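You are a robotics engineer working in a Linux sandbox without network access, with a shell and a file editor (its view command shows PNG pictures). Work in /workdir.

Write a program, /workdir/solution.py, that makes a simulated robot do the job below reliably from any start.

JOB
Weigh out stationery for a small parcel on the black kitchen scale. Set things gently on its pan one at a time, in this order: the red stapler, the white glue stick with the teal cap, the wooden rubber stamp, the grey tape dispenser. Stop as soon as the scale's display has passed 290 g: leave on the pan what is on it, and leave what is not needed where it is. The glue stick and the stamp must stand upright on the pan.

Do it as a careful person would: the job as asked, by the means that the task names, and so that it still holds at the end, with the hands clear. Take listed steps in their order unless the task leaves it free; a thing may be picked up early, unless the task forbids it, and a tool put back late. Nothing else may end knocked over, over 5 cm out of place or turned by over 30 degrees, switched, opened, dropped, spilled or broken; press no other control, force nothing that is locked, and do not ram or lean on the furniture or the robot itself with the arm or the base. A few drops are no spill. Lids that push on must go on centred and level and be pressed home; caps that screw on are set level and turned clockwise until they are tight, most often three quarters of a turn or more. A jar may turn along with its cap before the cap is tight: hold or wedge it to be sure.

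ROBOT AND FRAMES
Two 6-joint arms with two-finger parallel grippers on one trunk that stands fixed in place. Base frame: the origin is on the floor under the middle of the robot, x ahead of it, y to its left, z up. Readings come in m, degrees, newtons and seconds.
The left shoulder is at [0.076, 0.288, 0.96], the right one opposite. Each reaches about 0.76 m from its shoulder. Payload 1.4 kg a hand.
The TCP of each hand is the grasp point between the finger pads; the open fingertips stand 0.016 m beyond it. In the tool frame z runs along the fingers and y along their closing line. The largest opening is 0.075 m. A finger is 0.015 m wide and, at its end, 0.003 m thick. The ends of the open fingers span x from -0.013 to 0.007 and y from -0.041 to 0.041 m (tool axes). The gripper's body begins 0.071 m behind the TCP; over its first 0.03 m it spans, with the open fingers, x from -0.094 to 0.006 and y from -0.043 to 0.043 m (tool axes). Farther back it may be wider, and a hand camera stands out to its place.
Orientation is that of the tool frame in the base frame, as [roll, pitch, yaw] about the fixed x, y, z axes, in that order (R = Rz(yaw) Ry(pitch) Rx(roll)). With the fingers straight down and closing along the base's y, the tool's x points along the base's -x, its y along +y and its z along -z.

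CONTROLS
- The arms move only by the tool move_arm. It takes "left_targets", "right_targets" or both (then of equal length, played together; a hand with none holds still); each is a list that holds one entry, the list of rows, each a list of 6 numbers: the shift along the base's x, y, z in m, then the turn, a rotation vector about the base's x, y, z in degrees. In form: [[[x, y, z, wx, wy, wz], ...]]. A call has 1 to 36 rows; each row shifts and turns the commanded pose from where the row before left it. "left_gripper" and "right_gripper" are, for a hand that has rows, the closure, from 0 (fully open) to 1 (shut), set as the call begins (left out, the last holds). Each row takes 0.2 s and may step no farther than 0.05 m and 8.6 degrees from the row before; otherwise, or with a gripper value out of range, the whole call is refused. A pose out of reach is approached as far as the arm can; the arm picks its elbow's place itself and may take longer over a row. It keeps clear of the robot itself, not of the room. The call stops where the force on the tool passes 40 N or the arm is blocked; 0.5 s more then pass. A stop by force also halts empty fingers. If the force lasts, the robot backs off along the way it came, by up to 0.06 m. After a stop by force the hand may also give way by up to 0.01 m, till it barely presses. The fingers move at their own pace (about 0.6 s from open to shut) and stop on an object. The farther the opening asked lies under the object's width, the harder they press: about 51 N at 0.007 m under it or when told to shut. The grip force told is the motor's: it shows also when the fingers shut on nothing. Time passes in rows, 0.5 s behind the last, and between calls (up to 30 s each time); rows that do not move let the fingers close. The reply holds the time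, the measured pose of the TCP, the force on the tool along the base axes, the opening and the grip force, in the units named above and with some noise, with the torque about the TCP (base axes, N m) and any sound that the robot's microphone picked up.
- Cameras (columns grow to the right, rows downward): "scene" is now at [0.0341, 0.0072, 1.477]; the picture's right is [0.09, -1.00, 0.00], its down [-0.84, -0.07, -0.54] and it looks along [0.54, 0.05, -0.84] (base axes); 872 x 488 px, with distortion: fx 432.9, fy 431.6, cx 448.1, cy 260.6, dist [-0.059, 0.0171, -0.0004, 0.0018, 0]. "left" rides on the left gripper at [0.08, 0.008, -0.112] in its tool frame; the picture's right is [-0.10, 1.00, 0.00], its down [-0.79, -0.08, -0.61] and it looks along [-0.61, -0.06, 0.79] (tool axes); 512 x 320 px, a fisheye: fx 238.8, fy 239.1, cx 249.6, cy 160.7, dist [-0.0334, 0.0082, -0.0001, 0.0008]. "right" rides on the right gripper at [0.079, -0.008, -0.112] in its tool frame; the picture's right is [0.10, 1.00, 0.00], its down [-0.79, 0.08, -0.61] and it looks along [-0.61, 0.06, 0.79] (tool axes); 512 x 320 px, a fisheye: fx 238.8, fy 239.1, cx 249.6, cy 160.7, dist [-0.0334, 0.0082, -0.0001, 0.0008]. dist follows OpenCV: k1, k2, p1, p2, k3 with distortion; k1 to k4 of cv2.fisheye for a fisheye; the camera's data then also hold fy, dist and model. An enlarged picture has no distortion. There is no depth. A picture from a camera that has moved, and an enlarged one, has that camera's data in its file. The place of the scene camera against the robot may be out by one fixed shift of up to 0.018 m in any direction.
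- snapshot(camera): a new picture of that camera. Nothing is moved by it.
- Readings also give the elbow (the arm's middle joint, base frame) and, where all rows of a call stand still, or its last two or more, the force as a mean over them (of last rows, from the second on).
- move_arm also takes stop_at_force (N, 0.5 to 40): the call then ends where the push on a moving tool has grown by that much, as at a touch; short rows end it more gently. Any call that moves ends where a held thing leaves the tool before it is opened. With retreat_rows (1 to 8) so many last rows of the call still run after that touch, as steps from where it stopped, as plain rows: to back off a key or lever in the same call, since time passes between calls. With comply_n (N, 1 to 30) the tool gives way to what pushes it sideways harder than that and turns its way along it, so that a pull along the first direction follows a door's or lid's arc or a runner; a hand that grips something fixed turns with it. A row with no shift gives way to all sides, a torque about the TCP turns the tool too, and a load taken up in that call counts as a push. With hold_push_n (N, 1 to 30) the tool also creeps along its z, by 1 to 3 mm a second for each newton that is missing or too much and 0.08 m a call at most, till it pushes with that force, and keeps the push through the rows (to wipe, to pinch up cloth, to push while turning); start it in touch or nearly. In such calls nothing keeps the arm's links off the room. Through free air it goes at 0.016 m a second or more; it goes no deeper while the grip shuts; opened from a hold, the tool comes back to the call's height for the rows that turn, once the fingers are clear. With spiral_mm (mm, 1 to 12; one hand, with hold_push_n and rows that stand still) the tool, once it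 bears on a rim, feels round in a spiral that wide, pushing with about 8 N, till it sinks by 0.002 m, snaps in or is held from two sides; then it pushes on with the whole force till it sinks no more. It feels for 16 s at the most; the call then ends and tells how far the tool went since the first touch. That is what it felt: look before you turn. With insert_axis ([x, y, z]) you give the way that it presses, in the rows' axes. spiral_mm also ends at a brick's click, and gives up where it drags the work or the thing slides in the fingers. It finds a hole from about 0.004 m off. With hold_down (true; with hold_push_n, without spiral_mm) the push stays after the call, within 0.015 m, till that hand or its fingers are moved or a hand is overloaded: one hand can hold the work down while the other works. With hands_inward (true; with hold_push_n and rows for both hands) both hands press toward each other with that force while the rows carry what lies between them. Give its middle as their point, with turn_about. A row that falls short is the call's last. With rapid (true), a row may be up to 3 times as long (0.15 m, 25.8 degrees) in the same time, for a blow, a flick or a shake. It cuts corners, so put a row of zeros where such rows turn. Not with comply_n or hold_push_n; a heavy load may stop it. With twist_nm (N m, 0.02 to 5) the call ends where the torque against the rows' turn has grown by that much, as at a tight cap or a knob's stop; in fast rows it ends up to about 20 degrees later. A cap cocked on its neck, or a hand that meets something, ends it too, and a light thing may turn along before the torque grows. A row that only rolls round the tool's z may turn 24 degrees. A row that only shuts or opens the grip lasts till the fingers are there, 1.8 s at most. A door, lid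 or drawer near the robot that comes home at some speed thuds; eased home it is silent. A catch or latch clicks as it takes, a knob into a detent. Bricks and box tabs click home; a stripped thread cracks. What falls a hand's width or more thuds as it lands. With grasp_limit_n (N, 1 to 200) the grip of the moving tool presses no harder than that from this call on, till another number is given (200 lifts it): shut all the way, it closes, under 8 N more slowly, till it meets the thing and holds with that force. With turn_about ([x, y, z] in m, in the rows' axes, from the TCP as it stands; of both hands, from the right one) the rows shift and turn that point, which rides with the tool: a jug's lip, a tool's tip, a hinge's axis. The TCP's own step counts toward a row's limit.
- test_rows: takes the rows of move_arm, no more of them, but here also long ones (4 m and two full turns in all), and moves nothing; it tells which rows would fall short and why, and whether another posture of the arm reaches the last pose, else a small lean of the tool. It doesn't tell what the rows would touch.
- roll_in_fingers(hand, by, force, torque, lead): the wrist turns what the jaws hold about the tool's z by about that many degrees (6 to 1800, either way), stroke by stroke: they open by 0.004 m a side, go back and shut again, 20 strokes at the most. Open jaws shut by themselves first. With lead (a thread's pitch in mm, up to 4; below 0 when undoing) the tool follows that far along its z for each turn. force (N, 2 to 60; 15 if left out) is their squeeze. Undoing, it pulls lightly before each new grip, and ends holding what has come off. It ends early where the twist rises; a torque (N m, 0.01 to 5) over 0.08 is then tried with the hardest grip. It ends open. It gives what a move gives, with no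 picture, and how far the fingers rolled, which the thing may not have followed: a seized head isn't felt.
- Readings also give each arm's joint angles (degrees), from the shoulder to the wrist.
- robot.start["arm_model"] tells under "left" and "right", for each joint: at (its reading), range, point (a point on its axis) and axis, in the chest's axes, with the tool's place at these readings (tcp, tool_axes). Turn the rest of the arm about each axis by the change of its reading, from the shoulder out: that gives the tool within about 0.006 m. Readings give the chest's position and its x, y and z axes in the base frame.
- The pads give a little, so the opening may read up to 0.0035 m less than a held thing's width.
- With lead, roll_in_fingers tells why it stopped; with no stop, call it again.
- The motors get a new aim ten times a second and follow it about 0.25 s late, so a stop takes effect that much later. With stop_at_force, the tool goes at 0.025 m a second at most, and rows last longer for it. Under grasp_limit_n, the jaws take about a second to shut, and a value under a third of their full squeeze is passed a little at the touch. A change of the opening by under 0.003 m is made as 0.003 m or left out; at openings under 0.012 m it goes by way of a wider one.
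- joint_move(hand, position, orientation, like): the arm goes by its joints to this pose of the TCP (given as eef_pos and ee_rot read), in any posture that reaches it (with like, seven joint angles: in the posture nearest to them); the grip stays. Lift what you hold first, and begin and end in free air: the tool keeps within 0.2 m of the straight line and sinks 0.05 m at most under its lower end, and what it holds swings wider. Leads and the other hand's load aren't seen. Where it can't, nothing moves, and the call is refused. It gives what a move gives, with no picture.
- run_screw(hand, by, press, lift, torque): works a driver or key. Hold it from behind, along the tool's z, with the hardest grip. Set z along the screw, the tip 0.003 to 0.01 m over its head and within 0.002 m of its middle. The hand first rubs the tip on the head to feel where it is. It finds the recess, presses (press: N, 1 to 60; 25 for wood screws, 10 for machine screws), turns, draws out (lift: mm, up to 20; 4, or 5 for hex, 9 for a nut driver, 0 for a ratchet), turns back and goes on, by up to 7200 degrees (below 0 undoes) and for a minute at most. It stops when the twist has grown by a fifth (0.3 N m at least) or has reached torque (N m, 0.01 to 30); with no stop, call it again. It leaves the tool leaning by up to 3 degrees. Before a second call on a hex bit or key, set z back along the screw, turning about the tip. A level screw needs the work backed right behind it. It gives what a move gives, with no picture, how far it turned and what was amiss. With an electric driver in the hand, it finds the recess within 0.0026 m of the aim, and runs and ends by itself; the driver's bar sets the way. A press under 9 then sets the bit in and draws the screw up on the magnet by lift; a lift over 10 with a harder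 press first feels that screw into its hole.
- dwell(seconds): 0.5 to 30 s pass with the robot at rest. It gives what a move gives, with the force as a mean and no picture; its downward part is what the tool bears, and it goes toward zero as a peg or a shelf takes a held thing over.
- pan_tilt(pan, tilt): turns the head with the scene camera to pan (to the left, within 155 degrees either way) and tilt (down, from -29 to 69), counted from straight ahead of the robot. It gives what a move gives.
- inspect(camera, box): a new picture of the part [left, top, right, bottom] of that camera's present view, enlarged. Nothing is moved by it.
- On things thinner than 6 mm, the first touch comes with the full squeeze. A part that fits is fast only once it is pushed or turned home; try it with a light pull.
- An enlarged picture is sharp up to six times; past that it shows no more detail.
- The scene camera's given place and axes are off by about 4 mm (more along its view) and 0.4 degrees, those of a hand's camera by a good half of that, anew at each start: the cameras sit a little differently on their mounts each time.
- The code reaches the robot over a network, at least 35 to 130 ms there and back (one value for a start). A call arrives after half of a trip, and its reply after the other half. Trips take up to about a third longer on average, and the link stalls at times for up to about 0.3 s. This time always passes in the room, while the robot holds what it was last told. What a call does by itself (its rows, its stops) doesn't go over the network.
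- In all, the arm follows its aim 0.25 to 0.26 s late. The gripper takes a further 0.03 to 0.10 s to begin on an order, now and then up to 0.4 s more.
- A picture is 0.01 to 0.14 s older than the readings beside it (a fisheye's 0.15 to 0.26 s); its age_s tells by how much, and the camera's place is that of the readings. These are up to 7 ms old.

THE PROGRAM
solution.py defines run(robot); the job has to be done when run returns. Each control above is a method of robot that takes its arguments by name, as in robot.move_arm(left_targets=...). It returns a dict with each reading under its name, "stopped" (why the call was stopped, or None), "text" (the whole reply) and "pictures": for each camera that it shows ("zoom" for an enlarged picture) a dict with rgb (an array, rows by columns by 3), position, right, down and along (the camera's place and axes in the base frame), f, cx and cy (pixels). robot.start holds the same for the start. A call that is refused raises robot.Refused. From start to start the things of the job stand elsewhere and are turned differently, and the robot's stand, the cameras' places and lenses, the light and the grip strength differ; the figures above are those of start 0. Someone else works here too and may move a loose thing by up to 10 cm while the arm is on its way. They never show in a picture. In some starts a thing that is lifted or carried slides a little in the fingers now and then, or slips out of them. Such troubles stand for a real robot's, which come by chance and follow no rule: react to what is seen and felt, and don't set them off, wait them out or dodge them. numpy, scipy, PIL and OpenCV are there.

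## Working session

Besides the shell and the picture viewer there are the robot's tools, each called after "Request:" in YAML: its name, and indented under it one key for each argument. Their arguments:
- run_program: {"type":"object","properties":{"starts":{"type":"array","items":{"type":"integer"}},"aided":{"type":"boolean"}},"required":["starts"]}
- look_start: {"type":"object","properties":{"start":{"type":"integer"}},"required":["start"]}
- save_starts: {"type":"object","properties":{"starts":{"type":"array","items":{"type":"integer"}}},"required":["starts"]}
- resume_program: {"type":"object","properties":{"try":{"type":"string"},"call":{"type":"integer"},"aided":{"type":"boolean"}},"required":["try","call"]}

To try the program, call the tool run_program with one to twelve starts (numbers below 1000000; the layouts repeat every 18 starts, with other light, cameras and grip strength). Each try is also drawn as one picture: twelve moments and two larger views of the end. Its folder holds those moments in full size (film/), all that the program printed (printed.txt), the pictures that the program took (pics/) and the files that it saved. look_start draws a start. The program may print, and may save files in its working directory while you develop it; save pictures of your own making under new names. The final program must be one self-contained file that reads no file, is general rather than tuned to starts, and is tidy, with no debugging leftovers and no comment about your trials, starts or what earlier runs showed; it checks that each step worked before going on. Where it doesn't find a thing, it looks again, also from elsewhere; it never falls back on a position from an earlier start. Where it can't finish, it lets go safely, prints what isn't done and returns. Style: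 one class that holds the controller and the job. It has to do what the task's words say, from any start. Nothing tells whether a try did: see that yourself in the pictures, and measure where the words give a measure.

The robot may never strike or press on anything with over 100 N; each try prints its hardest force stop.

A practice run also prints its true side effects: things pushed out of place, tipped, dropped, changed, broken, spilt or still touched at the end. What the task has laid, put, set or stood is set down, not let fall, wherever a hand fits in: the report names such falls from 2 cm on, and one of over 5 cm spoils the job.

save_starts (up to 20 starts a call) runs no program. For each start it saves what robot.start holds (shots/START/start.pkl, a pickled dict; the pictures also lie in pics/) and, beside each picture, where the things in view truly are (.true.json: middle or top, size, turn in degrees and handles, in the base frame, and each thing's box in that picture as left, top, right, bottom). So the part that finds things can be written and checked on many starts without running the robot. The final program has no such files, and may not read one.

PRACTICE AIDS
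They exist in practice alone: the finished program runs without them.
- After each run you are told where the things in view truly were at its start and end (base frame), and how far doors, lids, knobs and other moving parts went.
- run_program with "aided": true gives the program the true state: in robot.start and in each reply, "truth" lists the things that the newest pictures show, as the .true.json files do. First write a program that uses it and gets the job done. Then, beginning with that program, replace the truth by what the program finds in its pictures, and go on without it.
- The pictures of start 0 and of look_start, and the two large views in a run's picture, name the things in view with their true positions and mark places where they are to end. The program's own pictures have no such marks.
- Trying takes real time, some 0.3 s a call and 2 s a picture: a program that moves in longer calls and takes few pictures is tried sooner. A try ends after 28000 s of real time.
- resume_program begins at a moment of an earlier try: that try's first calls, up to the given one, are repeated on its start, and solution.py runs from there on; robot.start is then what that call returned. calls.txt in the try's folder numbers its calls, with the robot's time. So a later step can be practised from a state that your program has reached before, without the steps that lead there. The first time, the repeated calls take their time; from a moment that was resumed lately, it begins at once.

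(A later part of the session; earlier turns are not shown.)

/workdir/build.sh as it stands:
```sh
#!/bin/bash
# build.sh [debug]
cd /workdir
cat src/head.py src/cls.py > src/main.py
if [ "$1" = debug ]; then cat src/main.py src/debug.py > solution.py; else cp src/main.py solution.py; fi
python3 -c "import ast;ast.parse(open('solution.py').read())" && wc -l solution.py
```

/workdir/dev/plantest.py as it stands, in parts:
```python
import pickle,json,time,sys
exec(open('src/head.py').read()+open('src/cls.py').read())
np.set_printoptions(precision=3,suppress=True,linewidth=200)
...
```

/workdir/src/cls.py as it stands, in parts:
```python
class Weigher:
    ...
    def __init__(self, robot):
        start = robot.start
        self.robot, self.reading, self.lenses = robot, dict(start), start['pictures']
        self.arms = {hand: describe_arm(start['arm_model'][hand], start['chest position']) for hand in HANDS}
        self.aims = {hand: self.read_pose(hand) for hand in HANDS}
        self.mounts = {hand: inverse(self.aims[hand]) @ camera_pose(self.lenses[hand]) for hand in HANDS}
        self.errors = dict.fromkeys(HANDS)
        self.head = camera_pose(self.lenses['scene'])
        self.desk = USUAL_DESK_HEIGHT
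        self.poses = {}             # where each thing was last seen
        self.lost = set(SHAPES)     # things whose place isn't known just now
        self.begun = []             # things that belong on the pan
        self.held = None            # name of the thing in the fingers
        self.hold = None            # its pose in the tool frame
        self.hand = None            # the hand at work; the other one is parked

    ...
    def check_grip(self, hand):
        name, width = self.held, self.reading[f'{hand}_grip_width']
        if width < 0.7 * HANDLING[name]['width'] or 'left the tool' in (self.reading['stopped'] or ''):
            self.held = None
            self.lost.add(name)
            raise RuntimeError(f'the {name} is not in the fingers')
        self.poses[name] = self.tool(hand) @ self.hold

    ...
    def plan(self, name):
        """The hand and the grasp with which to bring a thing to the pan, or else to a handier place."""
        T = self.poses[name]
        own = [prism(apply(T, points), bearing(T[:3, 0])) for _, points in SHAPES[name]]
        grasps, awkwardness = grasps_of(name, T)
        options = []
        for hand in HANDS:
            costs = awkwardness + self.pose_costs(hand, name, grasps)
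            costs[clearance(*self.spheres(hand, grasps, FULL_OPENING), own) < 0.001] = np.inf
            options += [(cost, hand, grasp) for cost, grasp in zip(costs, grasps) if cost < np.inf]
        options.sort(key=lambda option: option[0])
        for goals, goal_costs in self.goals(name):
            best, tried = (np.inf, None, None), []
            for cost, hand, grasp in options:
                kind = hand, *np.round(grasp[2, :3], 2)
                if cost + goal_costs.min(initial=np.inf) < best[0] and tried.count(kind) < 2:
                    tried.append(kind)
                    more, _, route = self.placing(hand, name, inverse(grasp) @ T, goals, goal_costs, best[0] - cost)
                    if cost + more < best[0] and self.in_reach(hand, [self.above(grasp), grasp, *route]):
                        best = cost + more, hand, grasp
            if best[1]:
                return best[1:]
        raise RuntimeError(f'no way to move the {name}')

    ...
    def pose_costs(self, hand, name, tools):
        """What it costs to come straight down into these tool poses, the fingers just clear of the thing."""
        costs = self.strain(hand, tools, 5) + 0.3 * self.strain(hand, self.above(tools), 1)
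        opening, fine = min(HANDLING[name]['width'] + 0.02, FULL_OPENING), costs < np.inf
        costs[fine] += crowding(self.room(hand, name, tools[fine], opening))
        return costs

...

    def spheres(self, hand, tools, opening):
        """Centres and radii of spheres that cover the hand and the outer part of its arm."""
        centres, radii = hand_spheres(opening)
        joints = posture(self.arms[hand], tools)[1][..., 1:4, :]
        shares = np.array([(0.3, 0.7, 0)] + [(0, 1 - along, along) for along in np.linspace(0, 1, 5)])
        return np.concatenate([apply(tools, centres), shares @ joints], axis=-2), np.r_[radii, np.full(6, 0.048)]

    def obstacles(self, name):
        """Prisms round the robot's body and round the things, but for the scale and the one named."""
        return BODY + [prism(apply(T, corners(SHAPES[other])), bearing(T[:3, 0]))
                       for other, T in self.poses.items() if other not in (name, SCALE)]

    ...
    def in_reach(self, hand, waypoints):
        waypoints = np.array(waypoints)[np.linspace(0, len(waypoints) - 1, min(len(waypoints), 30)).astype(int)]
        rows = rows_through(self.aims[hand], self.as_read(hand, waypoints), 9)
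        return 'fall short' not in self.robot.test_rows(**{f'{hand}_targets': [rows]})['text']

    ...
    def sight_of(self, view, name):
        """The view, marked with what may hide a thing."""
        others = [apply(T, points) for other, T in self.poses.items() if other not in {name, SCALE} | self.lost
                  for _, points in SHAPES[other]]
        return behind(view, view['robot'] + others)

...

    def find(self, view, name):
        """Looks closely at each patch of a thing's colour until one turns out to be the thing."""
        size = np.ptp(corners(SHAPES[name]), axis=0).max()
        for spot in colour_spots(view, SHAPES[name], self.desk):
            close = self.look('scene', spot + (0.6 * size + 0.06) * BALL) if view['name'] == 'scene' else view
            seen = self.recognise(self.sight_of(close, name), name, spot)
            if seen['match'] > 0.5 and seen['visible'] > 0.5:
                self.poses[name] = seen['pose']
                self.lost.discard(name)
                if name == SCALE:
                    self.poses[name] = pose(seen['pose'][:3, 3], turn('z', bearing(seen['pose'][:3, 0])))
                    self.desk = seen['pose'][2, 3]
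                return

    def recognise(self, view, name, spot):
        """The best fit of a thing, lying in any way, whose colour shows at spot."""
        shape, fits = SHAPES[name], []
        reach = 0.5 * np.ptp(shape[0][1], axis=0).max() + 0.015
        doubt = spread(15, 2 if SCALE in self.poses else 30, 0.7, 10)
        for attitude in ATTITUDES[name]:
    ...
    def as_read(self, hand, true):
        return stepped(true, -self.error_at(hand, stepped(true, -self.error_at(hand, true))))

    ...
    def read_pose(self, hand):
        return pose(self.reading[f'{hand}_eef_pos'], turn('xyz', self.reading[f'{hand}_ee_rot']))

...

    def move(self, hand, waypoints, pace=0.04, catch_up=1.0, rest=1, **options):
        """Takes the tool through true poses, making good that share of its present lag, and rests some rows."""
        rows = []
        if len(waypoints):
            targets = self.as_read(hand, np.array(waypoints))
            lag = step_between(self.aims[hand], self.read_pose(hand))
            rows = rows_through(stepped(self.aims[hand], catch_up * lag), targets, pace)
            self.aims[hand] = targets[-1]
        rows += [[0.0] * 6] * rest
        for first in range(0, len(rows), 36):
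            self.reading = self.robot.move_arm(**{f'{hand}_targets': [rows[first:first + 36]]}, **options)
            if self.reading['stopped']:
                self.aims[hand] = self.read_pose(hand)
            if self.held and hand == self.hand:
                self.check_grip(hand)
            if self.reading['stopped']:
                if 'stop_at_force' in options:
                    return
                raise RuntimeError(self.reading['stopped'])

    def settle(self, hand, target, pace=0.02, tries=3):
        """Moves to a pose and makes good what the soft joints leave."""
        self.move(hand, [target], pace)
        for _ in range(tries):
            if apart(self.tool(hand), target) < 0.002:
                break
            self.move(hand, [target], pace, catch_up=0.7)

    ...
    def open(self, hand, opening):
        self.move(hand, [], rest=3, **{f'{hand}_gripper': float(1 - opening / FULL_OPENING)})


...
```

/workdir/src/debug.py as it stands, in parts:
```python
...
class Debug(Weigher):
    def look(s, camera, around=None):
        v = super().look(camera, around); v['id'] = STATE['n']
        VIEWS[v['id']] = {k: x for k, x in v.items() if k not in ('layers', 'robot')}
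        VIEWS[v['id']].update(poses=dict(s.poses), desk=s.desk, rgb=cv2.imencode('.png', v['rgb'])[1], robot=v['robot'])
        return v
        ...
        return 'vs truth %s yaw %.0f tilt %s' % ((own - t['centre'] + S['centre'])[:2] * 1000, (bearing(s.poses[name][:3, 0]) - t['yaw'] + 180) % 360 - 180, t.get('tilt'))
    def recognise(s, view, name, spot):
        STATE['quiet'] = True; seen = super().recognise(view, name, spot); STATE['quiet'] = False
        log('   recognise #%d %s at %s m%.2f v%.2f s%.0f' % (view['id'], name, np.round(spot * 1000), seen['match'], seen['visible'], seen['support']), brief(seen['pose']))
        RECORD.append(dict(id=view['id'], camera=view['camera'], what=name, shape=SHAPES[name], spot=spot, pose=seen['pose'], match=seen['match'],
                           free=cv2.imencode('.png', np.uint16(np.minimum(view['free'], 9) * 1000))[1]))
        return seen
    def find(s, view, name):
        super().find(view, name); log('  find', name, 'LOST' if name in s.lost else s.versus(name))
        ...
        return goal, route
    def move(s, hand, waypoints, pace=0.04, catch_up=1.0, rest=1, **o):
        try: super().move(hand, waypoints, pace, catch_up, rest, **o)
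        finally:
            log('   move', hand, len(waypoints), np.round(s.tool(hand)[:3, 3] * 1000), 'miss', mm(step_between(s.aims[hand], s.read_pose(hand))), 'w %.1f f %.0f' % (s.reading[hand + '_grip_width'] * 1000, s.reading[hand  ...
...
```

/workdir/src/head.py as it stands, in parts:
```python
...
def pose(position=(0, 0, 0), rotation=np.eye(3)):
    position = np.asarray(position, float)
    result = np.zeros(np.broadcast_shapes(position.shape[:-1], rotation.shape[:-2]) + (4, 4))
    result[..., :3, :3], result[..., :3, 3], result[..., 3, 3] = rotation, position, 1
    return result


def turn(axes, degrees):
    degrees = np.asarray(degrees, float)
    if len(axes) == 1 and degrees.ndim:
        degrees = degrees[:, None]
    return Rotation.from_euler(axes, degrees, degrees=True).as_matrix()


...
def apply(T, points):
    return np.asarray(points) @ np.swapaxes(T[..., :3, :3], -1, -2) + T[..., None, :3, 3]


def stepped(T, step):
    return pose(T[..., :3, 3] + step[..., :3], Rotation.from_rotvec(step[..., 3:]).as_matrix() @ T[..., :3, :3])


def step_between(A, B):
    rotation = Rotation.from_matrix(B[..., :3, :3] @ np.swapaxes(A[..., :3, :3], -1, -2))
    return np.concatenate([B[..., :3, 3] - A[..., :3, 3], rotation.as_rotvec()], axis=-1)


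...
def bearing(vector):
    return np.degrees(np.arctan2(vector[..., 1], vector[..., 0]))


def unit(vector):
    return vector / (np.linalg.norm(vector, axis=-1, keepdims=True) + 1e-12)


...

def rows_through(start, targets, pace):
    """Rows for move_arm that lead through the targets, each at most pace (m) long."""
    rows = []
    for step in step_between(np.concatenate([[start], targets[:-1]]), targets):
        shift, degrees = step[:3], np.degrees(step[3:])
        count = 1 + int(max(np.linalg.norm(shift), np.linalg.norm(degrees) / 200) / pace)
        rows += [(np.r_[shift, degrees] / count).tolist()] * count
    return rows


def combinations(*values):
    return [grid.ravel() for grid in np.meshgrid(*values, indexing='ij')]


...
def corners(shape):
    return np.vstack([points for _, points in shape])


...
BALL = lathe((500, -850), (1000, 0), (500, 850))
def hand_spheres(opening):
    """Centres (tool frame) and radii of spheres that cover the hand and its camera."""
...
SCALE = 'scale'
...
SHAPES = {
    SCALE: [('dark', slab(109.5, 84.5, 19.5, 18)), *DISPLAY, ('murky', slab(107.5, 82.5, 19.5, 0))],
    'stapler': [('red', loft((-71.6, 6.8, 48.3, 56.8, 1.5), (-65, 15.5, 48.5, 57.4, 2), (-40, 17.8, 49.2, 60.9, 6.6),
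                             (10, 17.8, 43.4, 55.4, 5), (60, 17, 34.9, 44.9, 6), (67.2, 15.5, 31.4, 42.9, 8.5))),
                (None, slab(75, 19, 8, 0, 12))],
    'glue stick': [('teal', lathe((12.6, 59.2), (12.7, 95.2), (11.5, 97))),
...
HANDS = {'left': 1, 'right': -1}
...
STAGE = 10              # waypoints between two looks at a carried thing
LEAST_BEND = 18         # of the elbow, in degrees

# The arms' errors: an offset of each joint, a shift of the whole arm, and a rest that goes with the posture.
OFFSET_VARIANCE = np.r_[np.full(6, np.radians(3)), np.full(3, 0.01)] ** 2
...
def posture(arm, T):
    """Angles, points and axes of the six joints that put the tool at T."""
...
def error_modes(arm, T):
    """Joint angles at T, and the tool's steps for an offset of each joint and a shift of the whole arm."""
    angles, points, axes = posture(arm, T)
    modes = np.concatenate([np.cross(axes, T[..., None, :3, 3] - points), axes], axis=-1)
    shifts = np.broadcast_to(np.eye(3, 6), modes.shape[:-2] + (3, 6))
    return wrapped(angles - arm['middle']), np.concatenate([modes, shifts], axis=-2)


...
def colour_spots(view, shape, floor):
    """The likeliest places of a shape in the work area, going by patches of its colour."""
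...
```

View /workdir/dev/a.jpg

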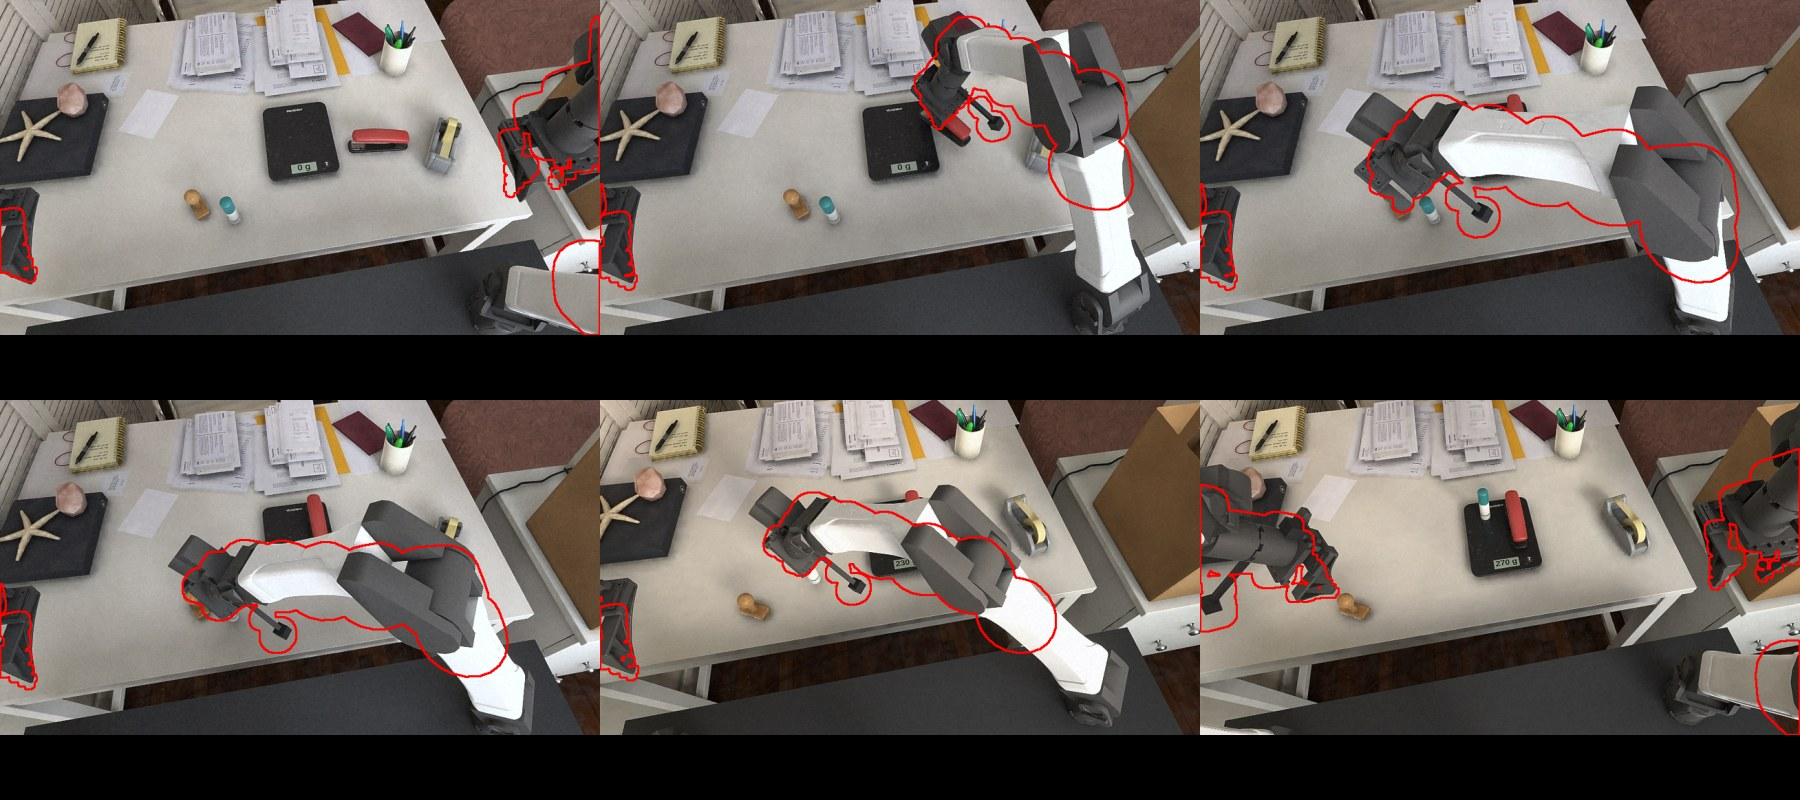

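```bash
cd /workdir; cat > dev/ed.py <<'E'
class Ed:
    def __init__(s,p): s.p=p; s.s=open(p).read()
    def rep(s,a,b,n=1):
        assert s.s.count(a)==n,(s.s.count(a),a); s.s=s.s.replace(a,b)
    def between(s,a,b,new):
        assert s.s.count(a)==1,(s.s.count(a),a); i=s.s.index(a); j=s.s.index(b,i+1); s.s=s.s[:i]+new+s.s[j:]
    def save(s): open(s.p,'w').write(s.s)
E
python3 - <<'E'
import sys; sys.path.insert(0,'dev')
from ed import Ed
h=Ed('src/head.py'); c=Ed('src/cls.py')
h.between("def rows_through(","def combinations(",'''def subdivided(path, pace):
    """A path of poses with so many put in between that no step is longer than pace (m)."""
    pieces = [path[:1]]
    for start, step in zip(path, step_between(path[:-1], path[1:])):
        count = 1 + int(max(np.linalg.norm(step[:3]), 0.3 * np.linalg.norm(step[3:])) / pace)
        pieces.append(stepped(start, np.outer(np.arange(1, count + 1) / count, step)))
    return np.concatenate(pieces)


def as_rows(path):
    return (step_between(path[:-1], path[1:]) * np.r_[1, 1, 1, np.degrees([1, 1, 1])]).tolist()


''')
h.rep("LEAST_BEND = 18         # of the elbow, in degrees\n","LEAST_BEND = 18         # of the elbow, in degrees\nDRAG = np.radians([0.1, 0.52, 0.32, 0.28, 0.2, 0.2])    # by which friction makes each joint trail its command\n")
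c.between("    def move(self","    def settle(",'''    def move(self, hand, waypoints, pace=0.033, catch_up=1.0, rest=1, **options):
        """Takes the tool through true poses, making good that share of its present lag, and rests some rows."""
        rows = []
        if len(waypoints):
            start = stepped(self.aims[hand], catch_up * step_between(self.aims[hand], self.read_pose(hand)))
            path = subdivided(np.array([start, *self.as_read(hand, np.array(waypoints))]), pace)
            angles, modes = error_modes(self.arms[hand], path)
            leads = [self.leads[hand]]
            for change in np.diff(angles, axis=0):
                leads.append(np.clip(leads[-1] + 4 * change, -DRAG, DRAG))
            rows = as_rows(stepped(path, np.einsum('kj,kjs->ks', leads, modes[:, :6])))
            self.aims[hand], self.leads[hand] = path[-1], leads[-1]
        rows += [[0.0] * 6] * rest
        for first in range(0, len(rows), 36):
            self.reading = self.robot.move_arm(**{f'{hand}_targets': [rows[first:first + 36]]}, **options)
            if self.reading['stopped']:
                self.aims[hand], self.leads[hand] = self.read_pose(hand), np.zeros(6)
            if self.held and hand == self.hand:
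                self.check_grip(hand)
            if self.reading['stopped']:
                if 'stop_at_force' in options:
                    return
                raise RuntimeError(self.reading['stopped'])

''')
c.rep("        self.errors = dict.fromkeys(HANDS)\n","        self.leads = {hand: np.zeros(6) for hand in HANDS}      # of the joints' commands, against friction\n        self.errors = dict.fromkeys(HANDS)\n")
c.rep("        rows = rows_through(self.aims[hand], self.as_read(hand, waypoints), 9)\n","        rows = as_rows(np.array([self.aims[hand], *self.as_read(hand, waypoints)]))\n")
c.between("    def spheres(self","    def obstacles(",'''    def spheres(self, hand, tools, opening):
        """Centres and radii of spheres that cover the hand and the outer part of its arm."""
        centres, radii = hand_spheres(opening)
        _, points, axes = posture(self.arms[hand], tools)
        shoulder, elbow, fourth, wrist = np.moveaxis(points[..., 1:5, :], -2, 0)
        crank = elbow + 0.06 * np.cross(unit(fourth - elbow), axes[..., 1, :])
        arm = np.stack([*np.linspace(shoulder, elbow, 6)[3:], *np.linspace(crank, fourth, 6),
                        wrist + 0.045 * axes[..., 4, :]], axis=-2)
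        return np.concatenate([apply(tools, centres), arm], axis=-2), np.r_[radii, np.full(10, 0.045)]

''')
c.rep("            costs = awkwardness + self.pose_costs(hand, name, grasps)\n","            costs = awkwardness + self.pose_costs(hand, name, grasps)\n            costs += np.linalg.norm(T[:3, 3] - self.arms[hand]['base']) / 0.08\n")
c.between("    def find(self","    def recognise(",'''    def find(self, view, name):
        """Looks closely at the patches of a thing's colour, those near its last place first."""
        spots = colour_spots(view, SHAPES[name], self.desk)
        if name in self.poses:
            spots = spots[np.argsort(np.linalg.norm(spots - self.poses[name][:3, 3], axis=1))]
        size, best, found = np.ptp(corners(SHAPES[name]), axis=0).max(), 0.36, None
        for spot in spots:
            if best < 0.65:
                close = self.look('scene', spot + (0.6 * size + 0.06) * BALL) if view['name'] == 'scene' else view
                seen = self.recognise(self.sight_of(close, name), name, spot)
                if seen['match'] > 0.5 and seen['match'] * seen['visible'] > best:
                    best, found = seen['match'] * seen['visible'], seen['pose']
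        if found is not None:
            self.poses[name] = found
            self.lost.discard(name)
            if name == SCALE:
                self.poses[name], self.desk = pose(found[:3, 3], turn('z', bearing(found[:3, 0]))), found[2, 3]

''')
h.save(); c.save()
d=Ed('src/debug.py'); d.rep("pace=0.04, catch_up","pace=0.033, catch_up"); d.save()
E
./build.sh debug; python3 dev/plantest.py | cut -c1-200
```

```text
1329 solution.py
 0 r h -47 t 40 s0.0>h   0 t 40 s0.0 ( 18,-50, 180) z35 0.1s | l h -90 t 55 s0.0>h -31 t 55 s0.0 ( 48, 30, -80) z35 0.7s | l h -75 t 40 s0.0>h -28 t 40 s0.0 (-12, 40, 180) z35 0.2s [6, 6]
 1 r h -24 t 30 s0.0>h   0 t 30 s0.0 ( 18,-40, 180) z35 0.1s | r h -15 t 40 s0.0>h   4 t 40 s0.0 ( 58, 30, 120) z35 0.3s | r h   0 t 30 s0.0>h -19 t 30 s0.0 (-12, 40,-160) z35 0.3s [6, 6]
 2 r h  84 t 20 s0.0>h  -0 t 20 s0.0 ( 18,-40, 180) z35 0.0s | l h -90 t 45 s0.0>h -51 t 45 s0.0 ( 58, 30,-120) z35 0.3s | l h -75 t 30 s0.0>h -61 t 30 s0.0 (-12, 40,  40) z35 0.2s [6, 6]
 3 r h  44 t 25 s0.0>h  -0 t 25 s0.0 ( 18,-40, 180) z35 0.0s | l h -30 t 40 s0.0>h -33 t 40 s0.0 ( 58, 30, 110) z35 0.3s | l h -60 t 30 s0.0>h -33 t 30 s0.0 ( -2, 40, -90) z36 0.2s [6, 6]
 4 r h -20 t 20 s0.0>h   0 t 20 s0.0 ( 18,-40, 180) z35 0.0s | r h  45 t 30 s0.0>h  46 t 30 s0.0 ( 58, 30,-120) z35 0.2s | r h  15 t 20 s0.0>h -27 t 20 s0.0 (-12, 40,   0) z35 0.3s [6, 6]
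 5 r h  70 t 35 s0.0>h  10 t 35 s0.0 ( 18,-40,-170) z35 0.1s | l h -30 t 50 s0.0>h -29 t 50 s0.0 ( 48, 40,   0) z35 0.6s | l h -75 t 40 s0.0>h -32 t 40 s0.0 (-12, 40, -90) z36 0.3s [6, 6]
 6 r h  82 t 30 s0.0>h  10 t 30 s0.0 ( 18,-40,  10) z35 0.1s | l h -45 t 45 s0.0>h -30 t 45 s0.0 ( 48, 40, 150) z35 0.3s | l h -75 t 40 s0.0>h -59 t 40 s0.0 (-12, 50,   0) z35 0.3s [6, 6]
 7 r h   0 t 20 s0.0>h   0 t 20 s0.0 ( 18,-40,   0) z35 0.0s | r h  30 t 20 s0.0>h  31 t 20 s0.0 ( 58, 30,-160) z35 0.2s | l h -90 t 35 s0.0>h -32 t 35 s0.0 (-12, 40, 170) z35 0.2s [6, 6]
 8 r h -24 t 20 s0.0>h   0 t 20 s0.0 ( 18,-40,   0) z35 0.0s | l h-105 t 30 s0.0>h -87 t 30 s0.0 ( 58, 30,  90) z35 0.2s | l h -75 t 25 s0.0>h -48 t 25 s0.0 (-12, 40,  20) z35 0.2s [6, 6]
 9 r h -48 t 20 s0.0>h  -0 t 20 s0.0 ( 18,-40, 180) z35 0.0s | r h  75 t 30 s0.0>h  77 t 30 s0.0 ( 58, 30,  80) z35 0.2s | l h-105 t 40 s0.0>h -72 t 40 s0.0 (-12, 40,   0) z36 0.3s [6, 6]
10 r h  82 t 20 s0.0>h   0 t 20 s0.0 ( 18,-40,   0) z35 0.0s | l h-105 t 40 s0.0>h -49 t 40 s0.0 ( 58, 30, 180) z35 0.4s | l h -90 t 25 s0.0>h -22 t 25 s0.0 (-12, 40, 140) z35 0.2s [6, 6]
11 r h  52 t 20 s0.0>h  -0 t 20 s0.0 ( 18,-40, 180) z35 0.0s | r h  30 t 35 s0.0>h  26 t 35 s0.0 ( 58, 30, 140) z35 0.4s | l h-105 t 30 s0.0>h -16 t 30 s0.0 (-12, 40, 180) z36 0.2s [6, 6]
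12 r h -25 t 20 s0.0>h   0 t 20 s0.0 ( 18,-40, 180) z35 0.0s | l h -90 t 35 s0.0>h -73 t 35 s0.0 ( 58, 30,-170) z35 0.2s | l h -75 t 20 s0.0>h -32 t 20 s0.0 (-12, 40, 180) z35 0.2s [6, 6]
13 r h -12 t 25 s0.0>h  -0 t 25 s0.0 ( 18,-40,   0) z35 0.0s | l h -45 t 45 s0.0>h -47 t 45 s0.0 ( 58, 30,  70) z35 0.3s | l h -90 t 30 s0.0>h -38 t 30 s0.0 (-12, 40,   0) z35 0.2s [6, 6]
14 r h  63 t 30 s0.0>h  10 t 30 s0.0 ( 18,-40,-170) z35 0.0s | l h -45 t 35 s0.0>h -41 t 35 s0.0 ( 58, 40,-140) z35 0.3s | l h -60 t 30 s0.0>h -49 t 30 s0.0 (-12, 40,-160) z35 0.2s [6, 6]
15 r h  70 t 20 s0.0>h  -0 t 20 s0.0 ( 18,-40, 180) z35 0.0s | l h -45 t 35 s0.0>h -51 t 35 s0.0 ( 58, 30,-150) z35 0.2s | l h -75 t 20 s0.0>h -31 t 20 s0.0 (-12, 40,   0) z35 0.2s [6, 6]
16 r h -11 t 45 s0.0>h  10 t 45 s0.0 ( 18,-40,-170) z35 0.1s | l h -30 t 60 s0.0>h -31 t 60 s0.0 ( 48, 40,  70) z35 0.5s | l h -60 t 45 s0.0>h -21 t 45 s0.0 (-12, 40,-140) z35 0.3s [6, 6]
17 r h -18 t 20 s0.0>h   0 t 20 s0.0 ( 18,-40,   0) z35 0.0s | r h  45 t 25 s0.0>h  41 t 25 s0.0 ( 58, 30,  90) z35 0.2s | l h-120 t 30 s0.0>h -17 t 30 s0.0 (-12, 40, 170) z35 0.2s [6, 6]
```

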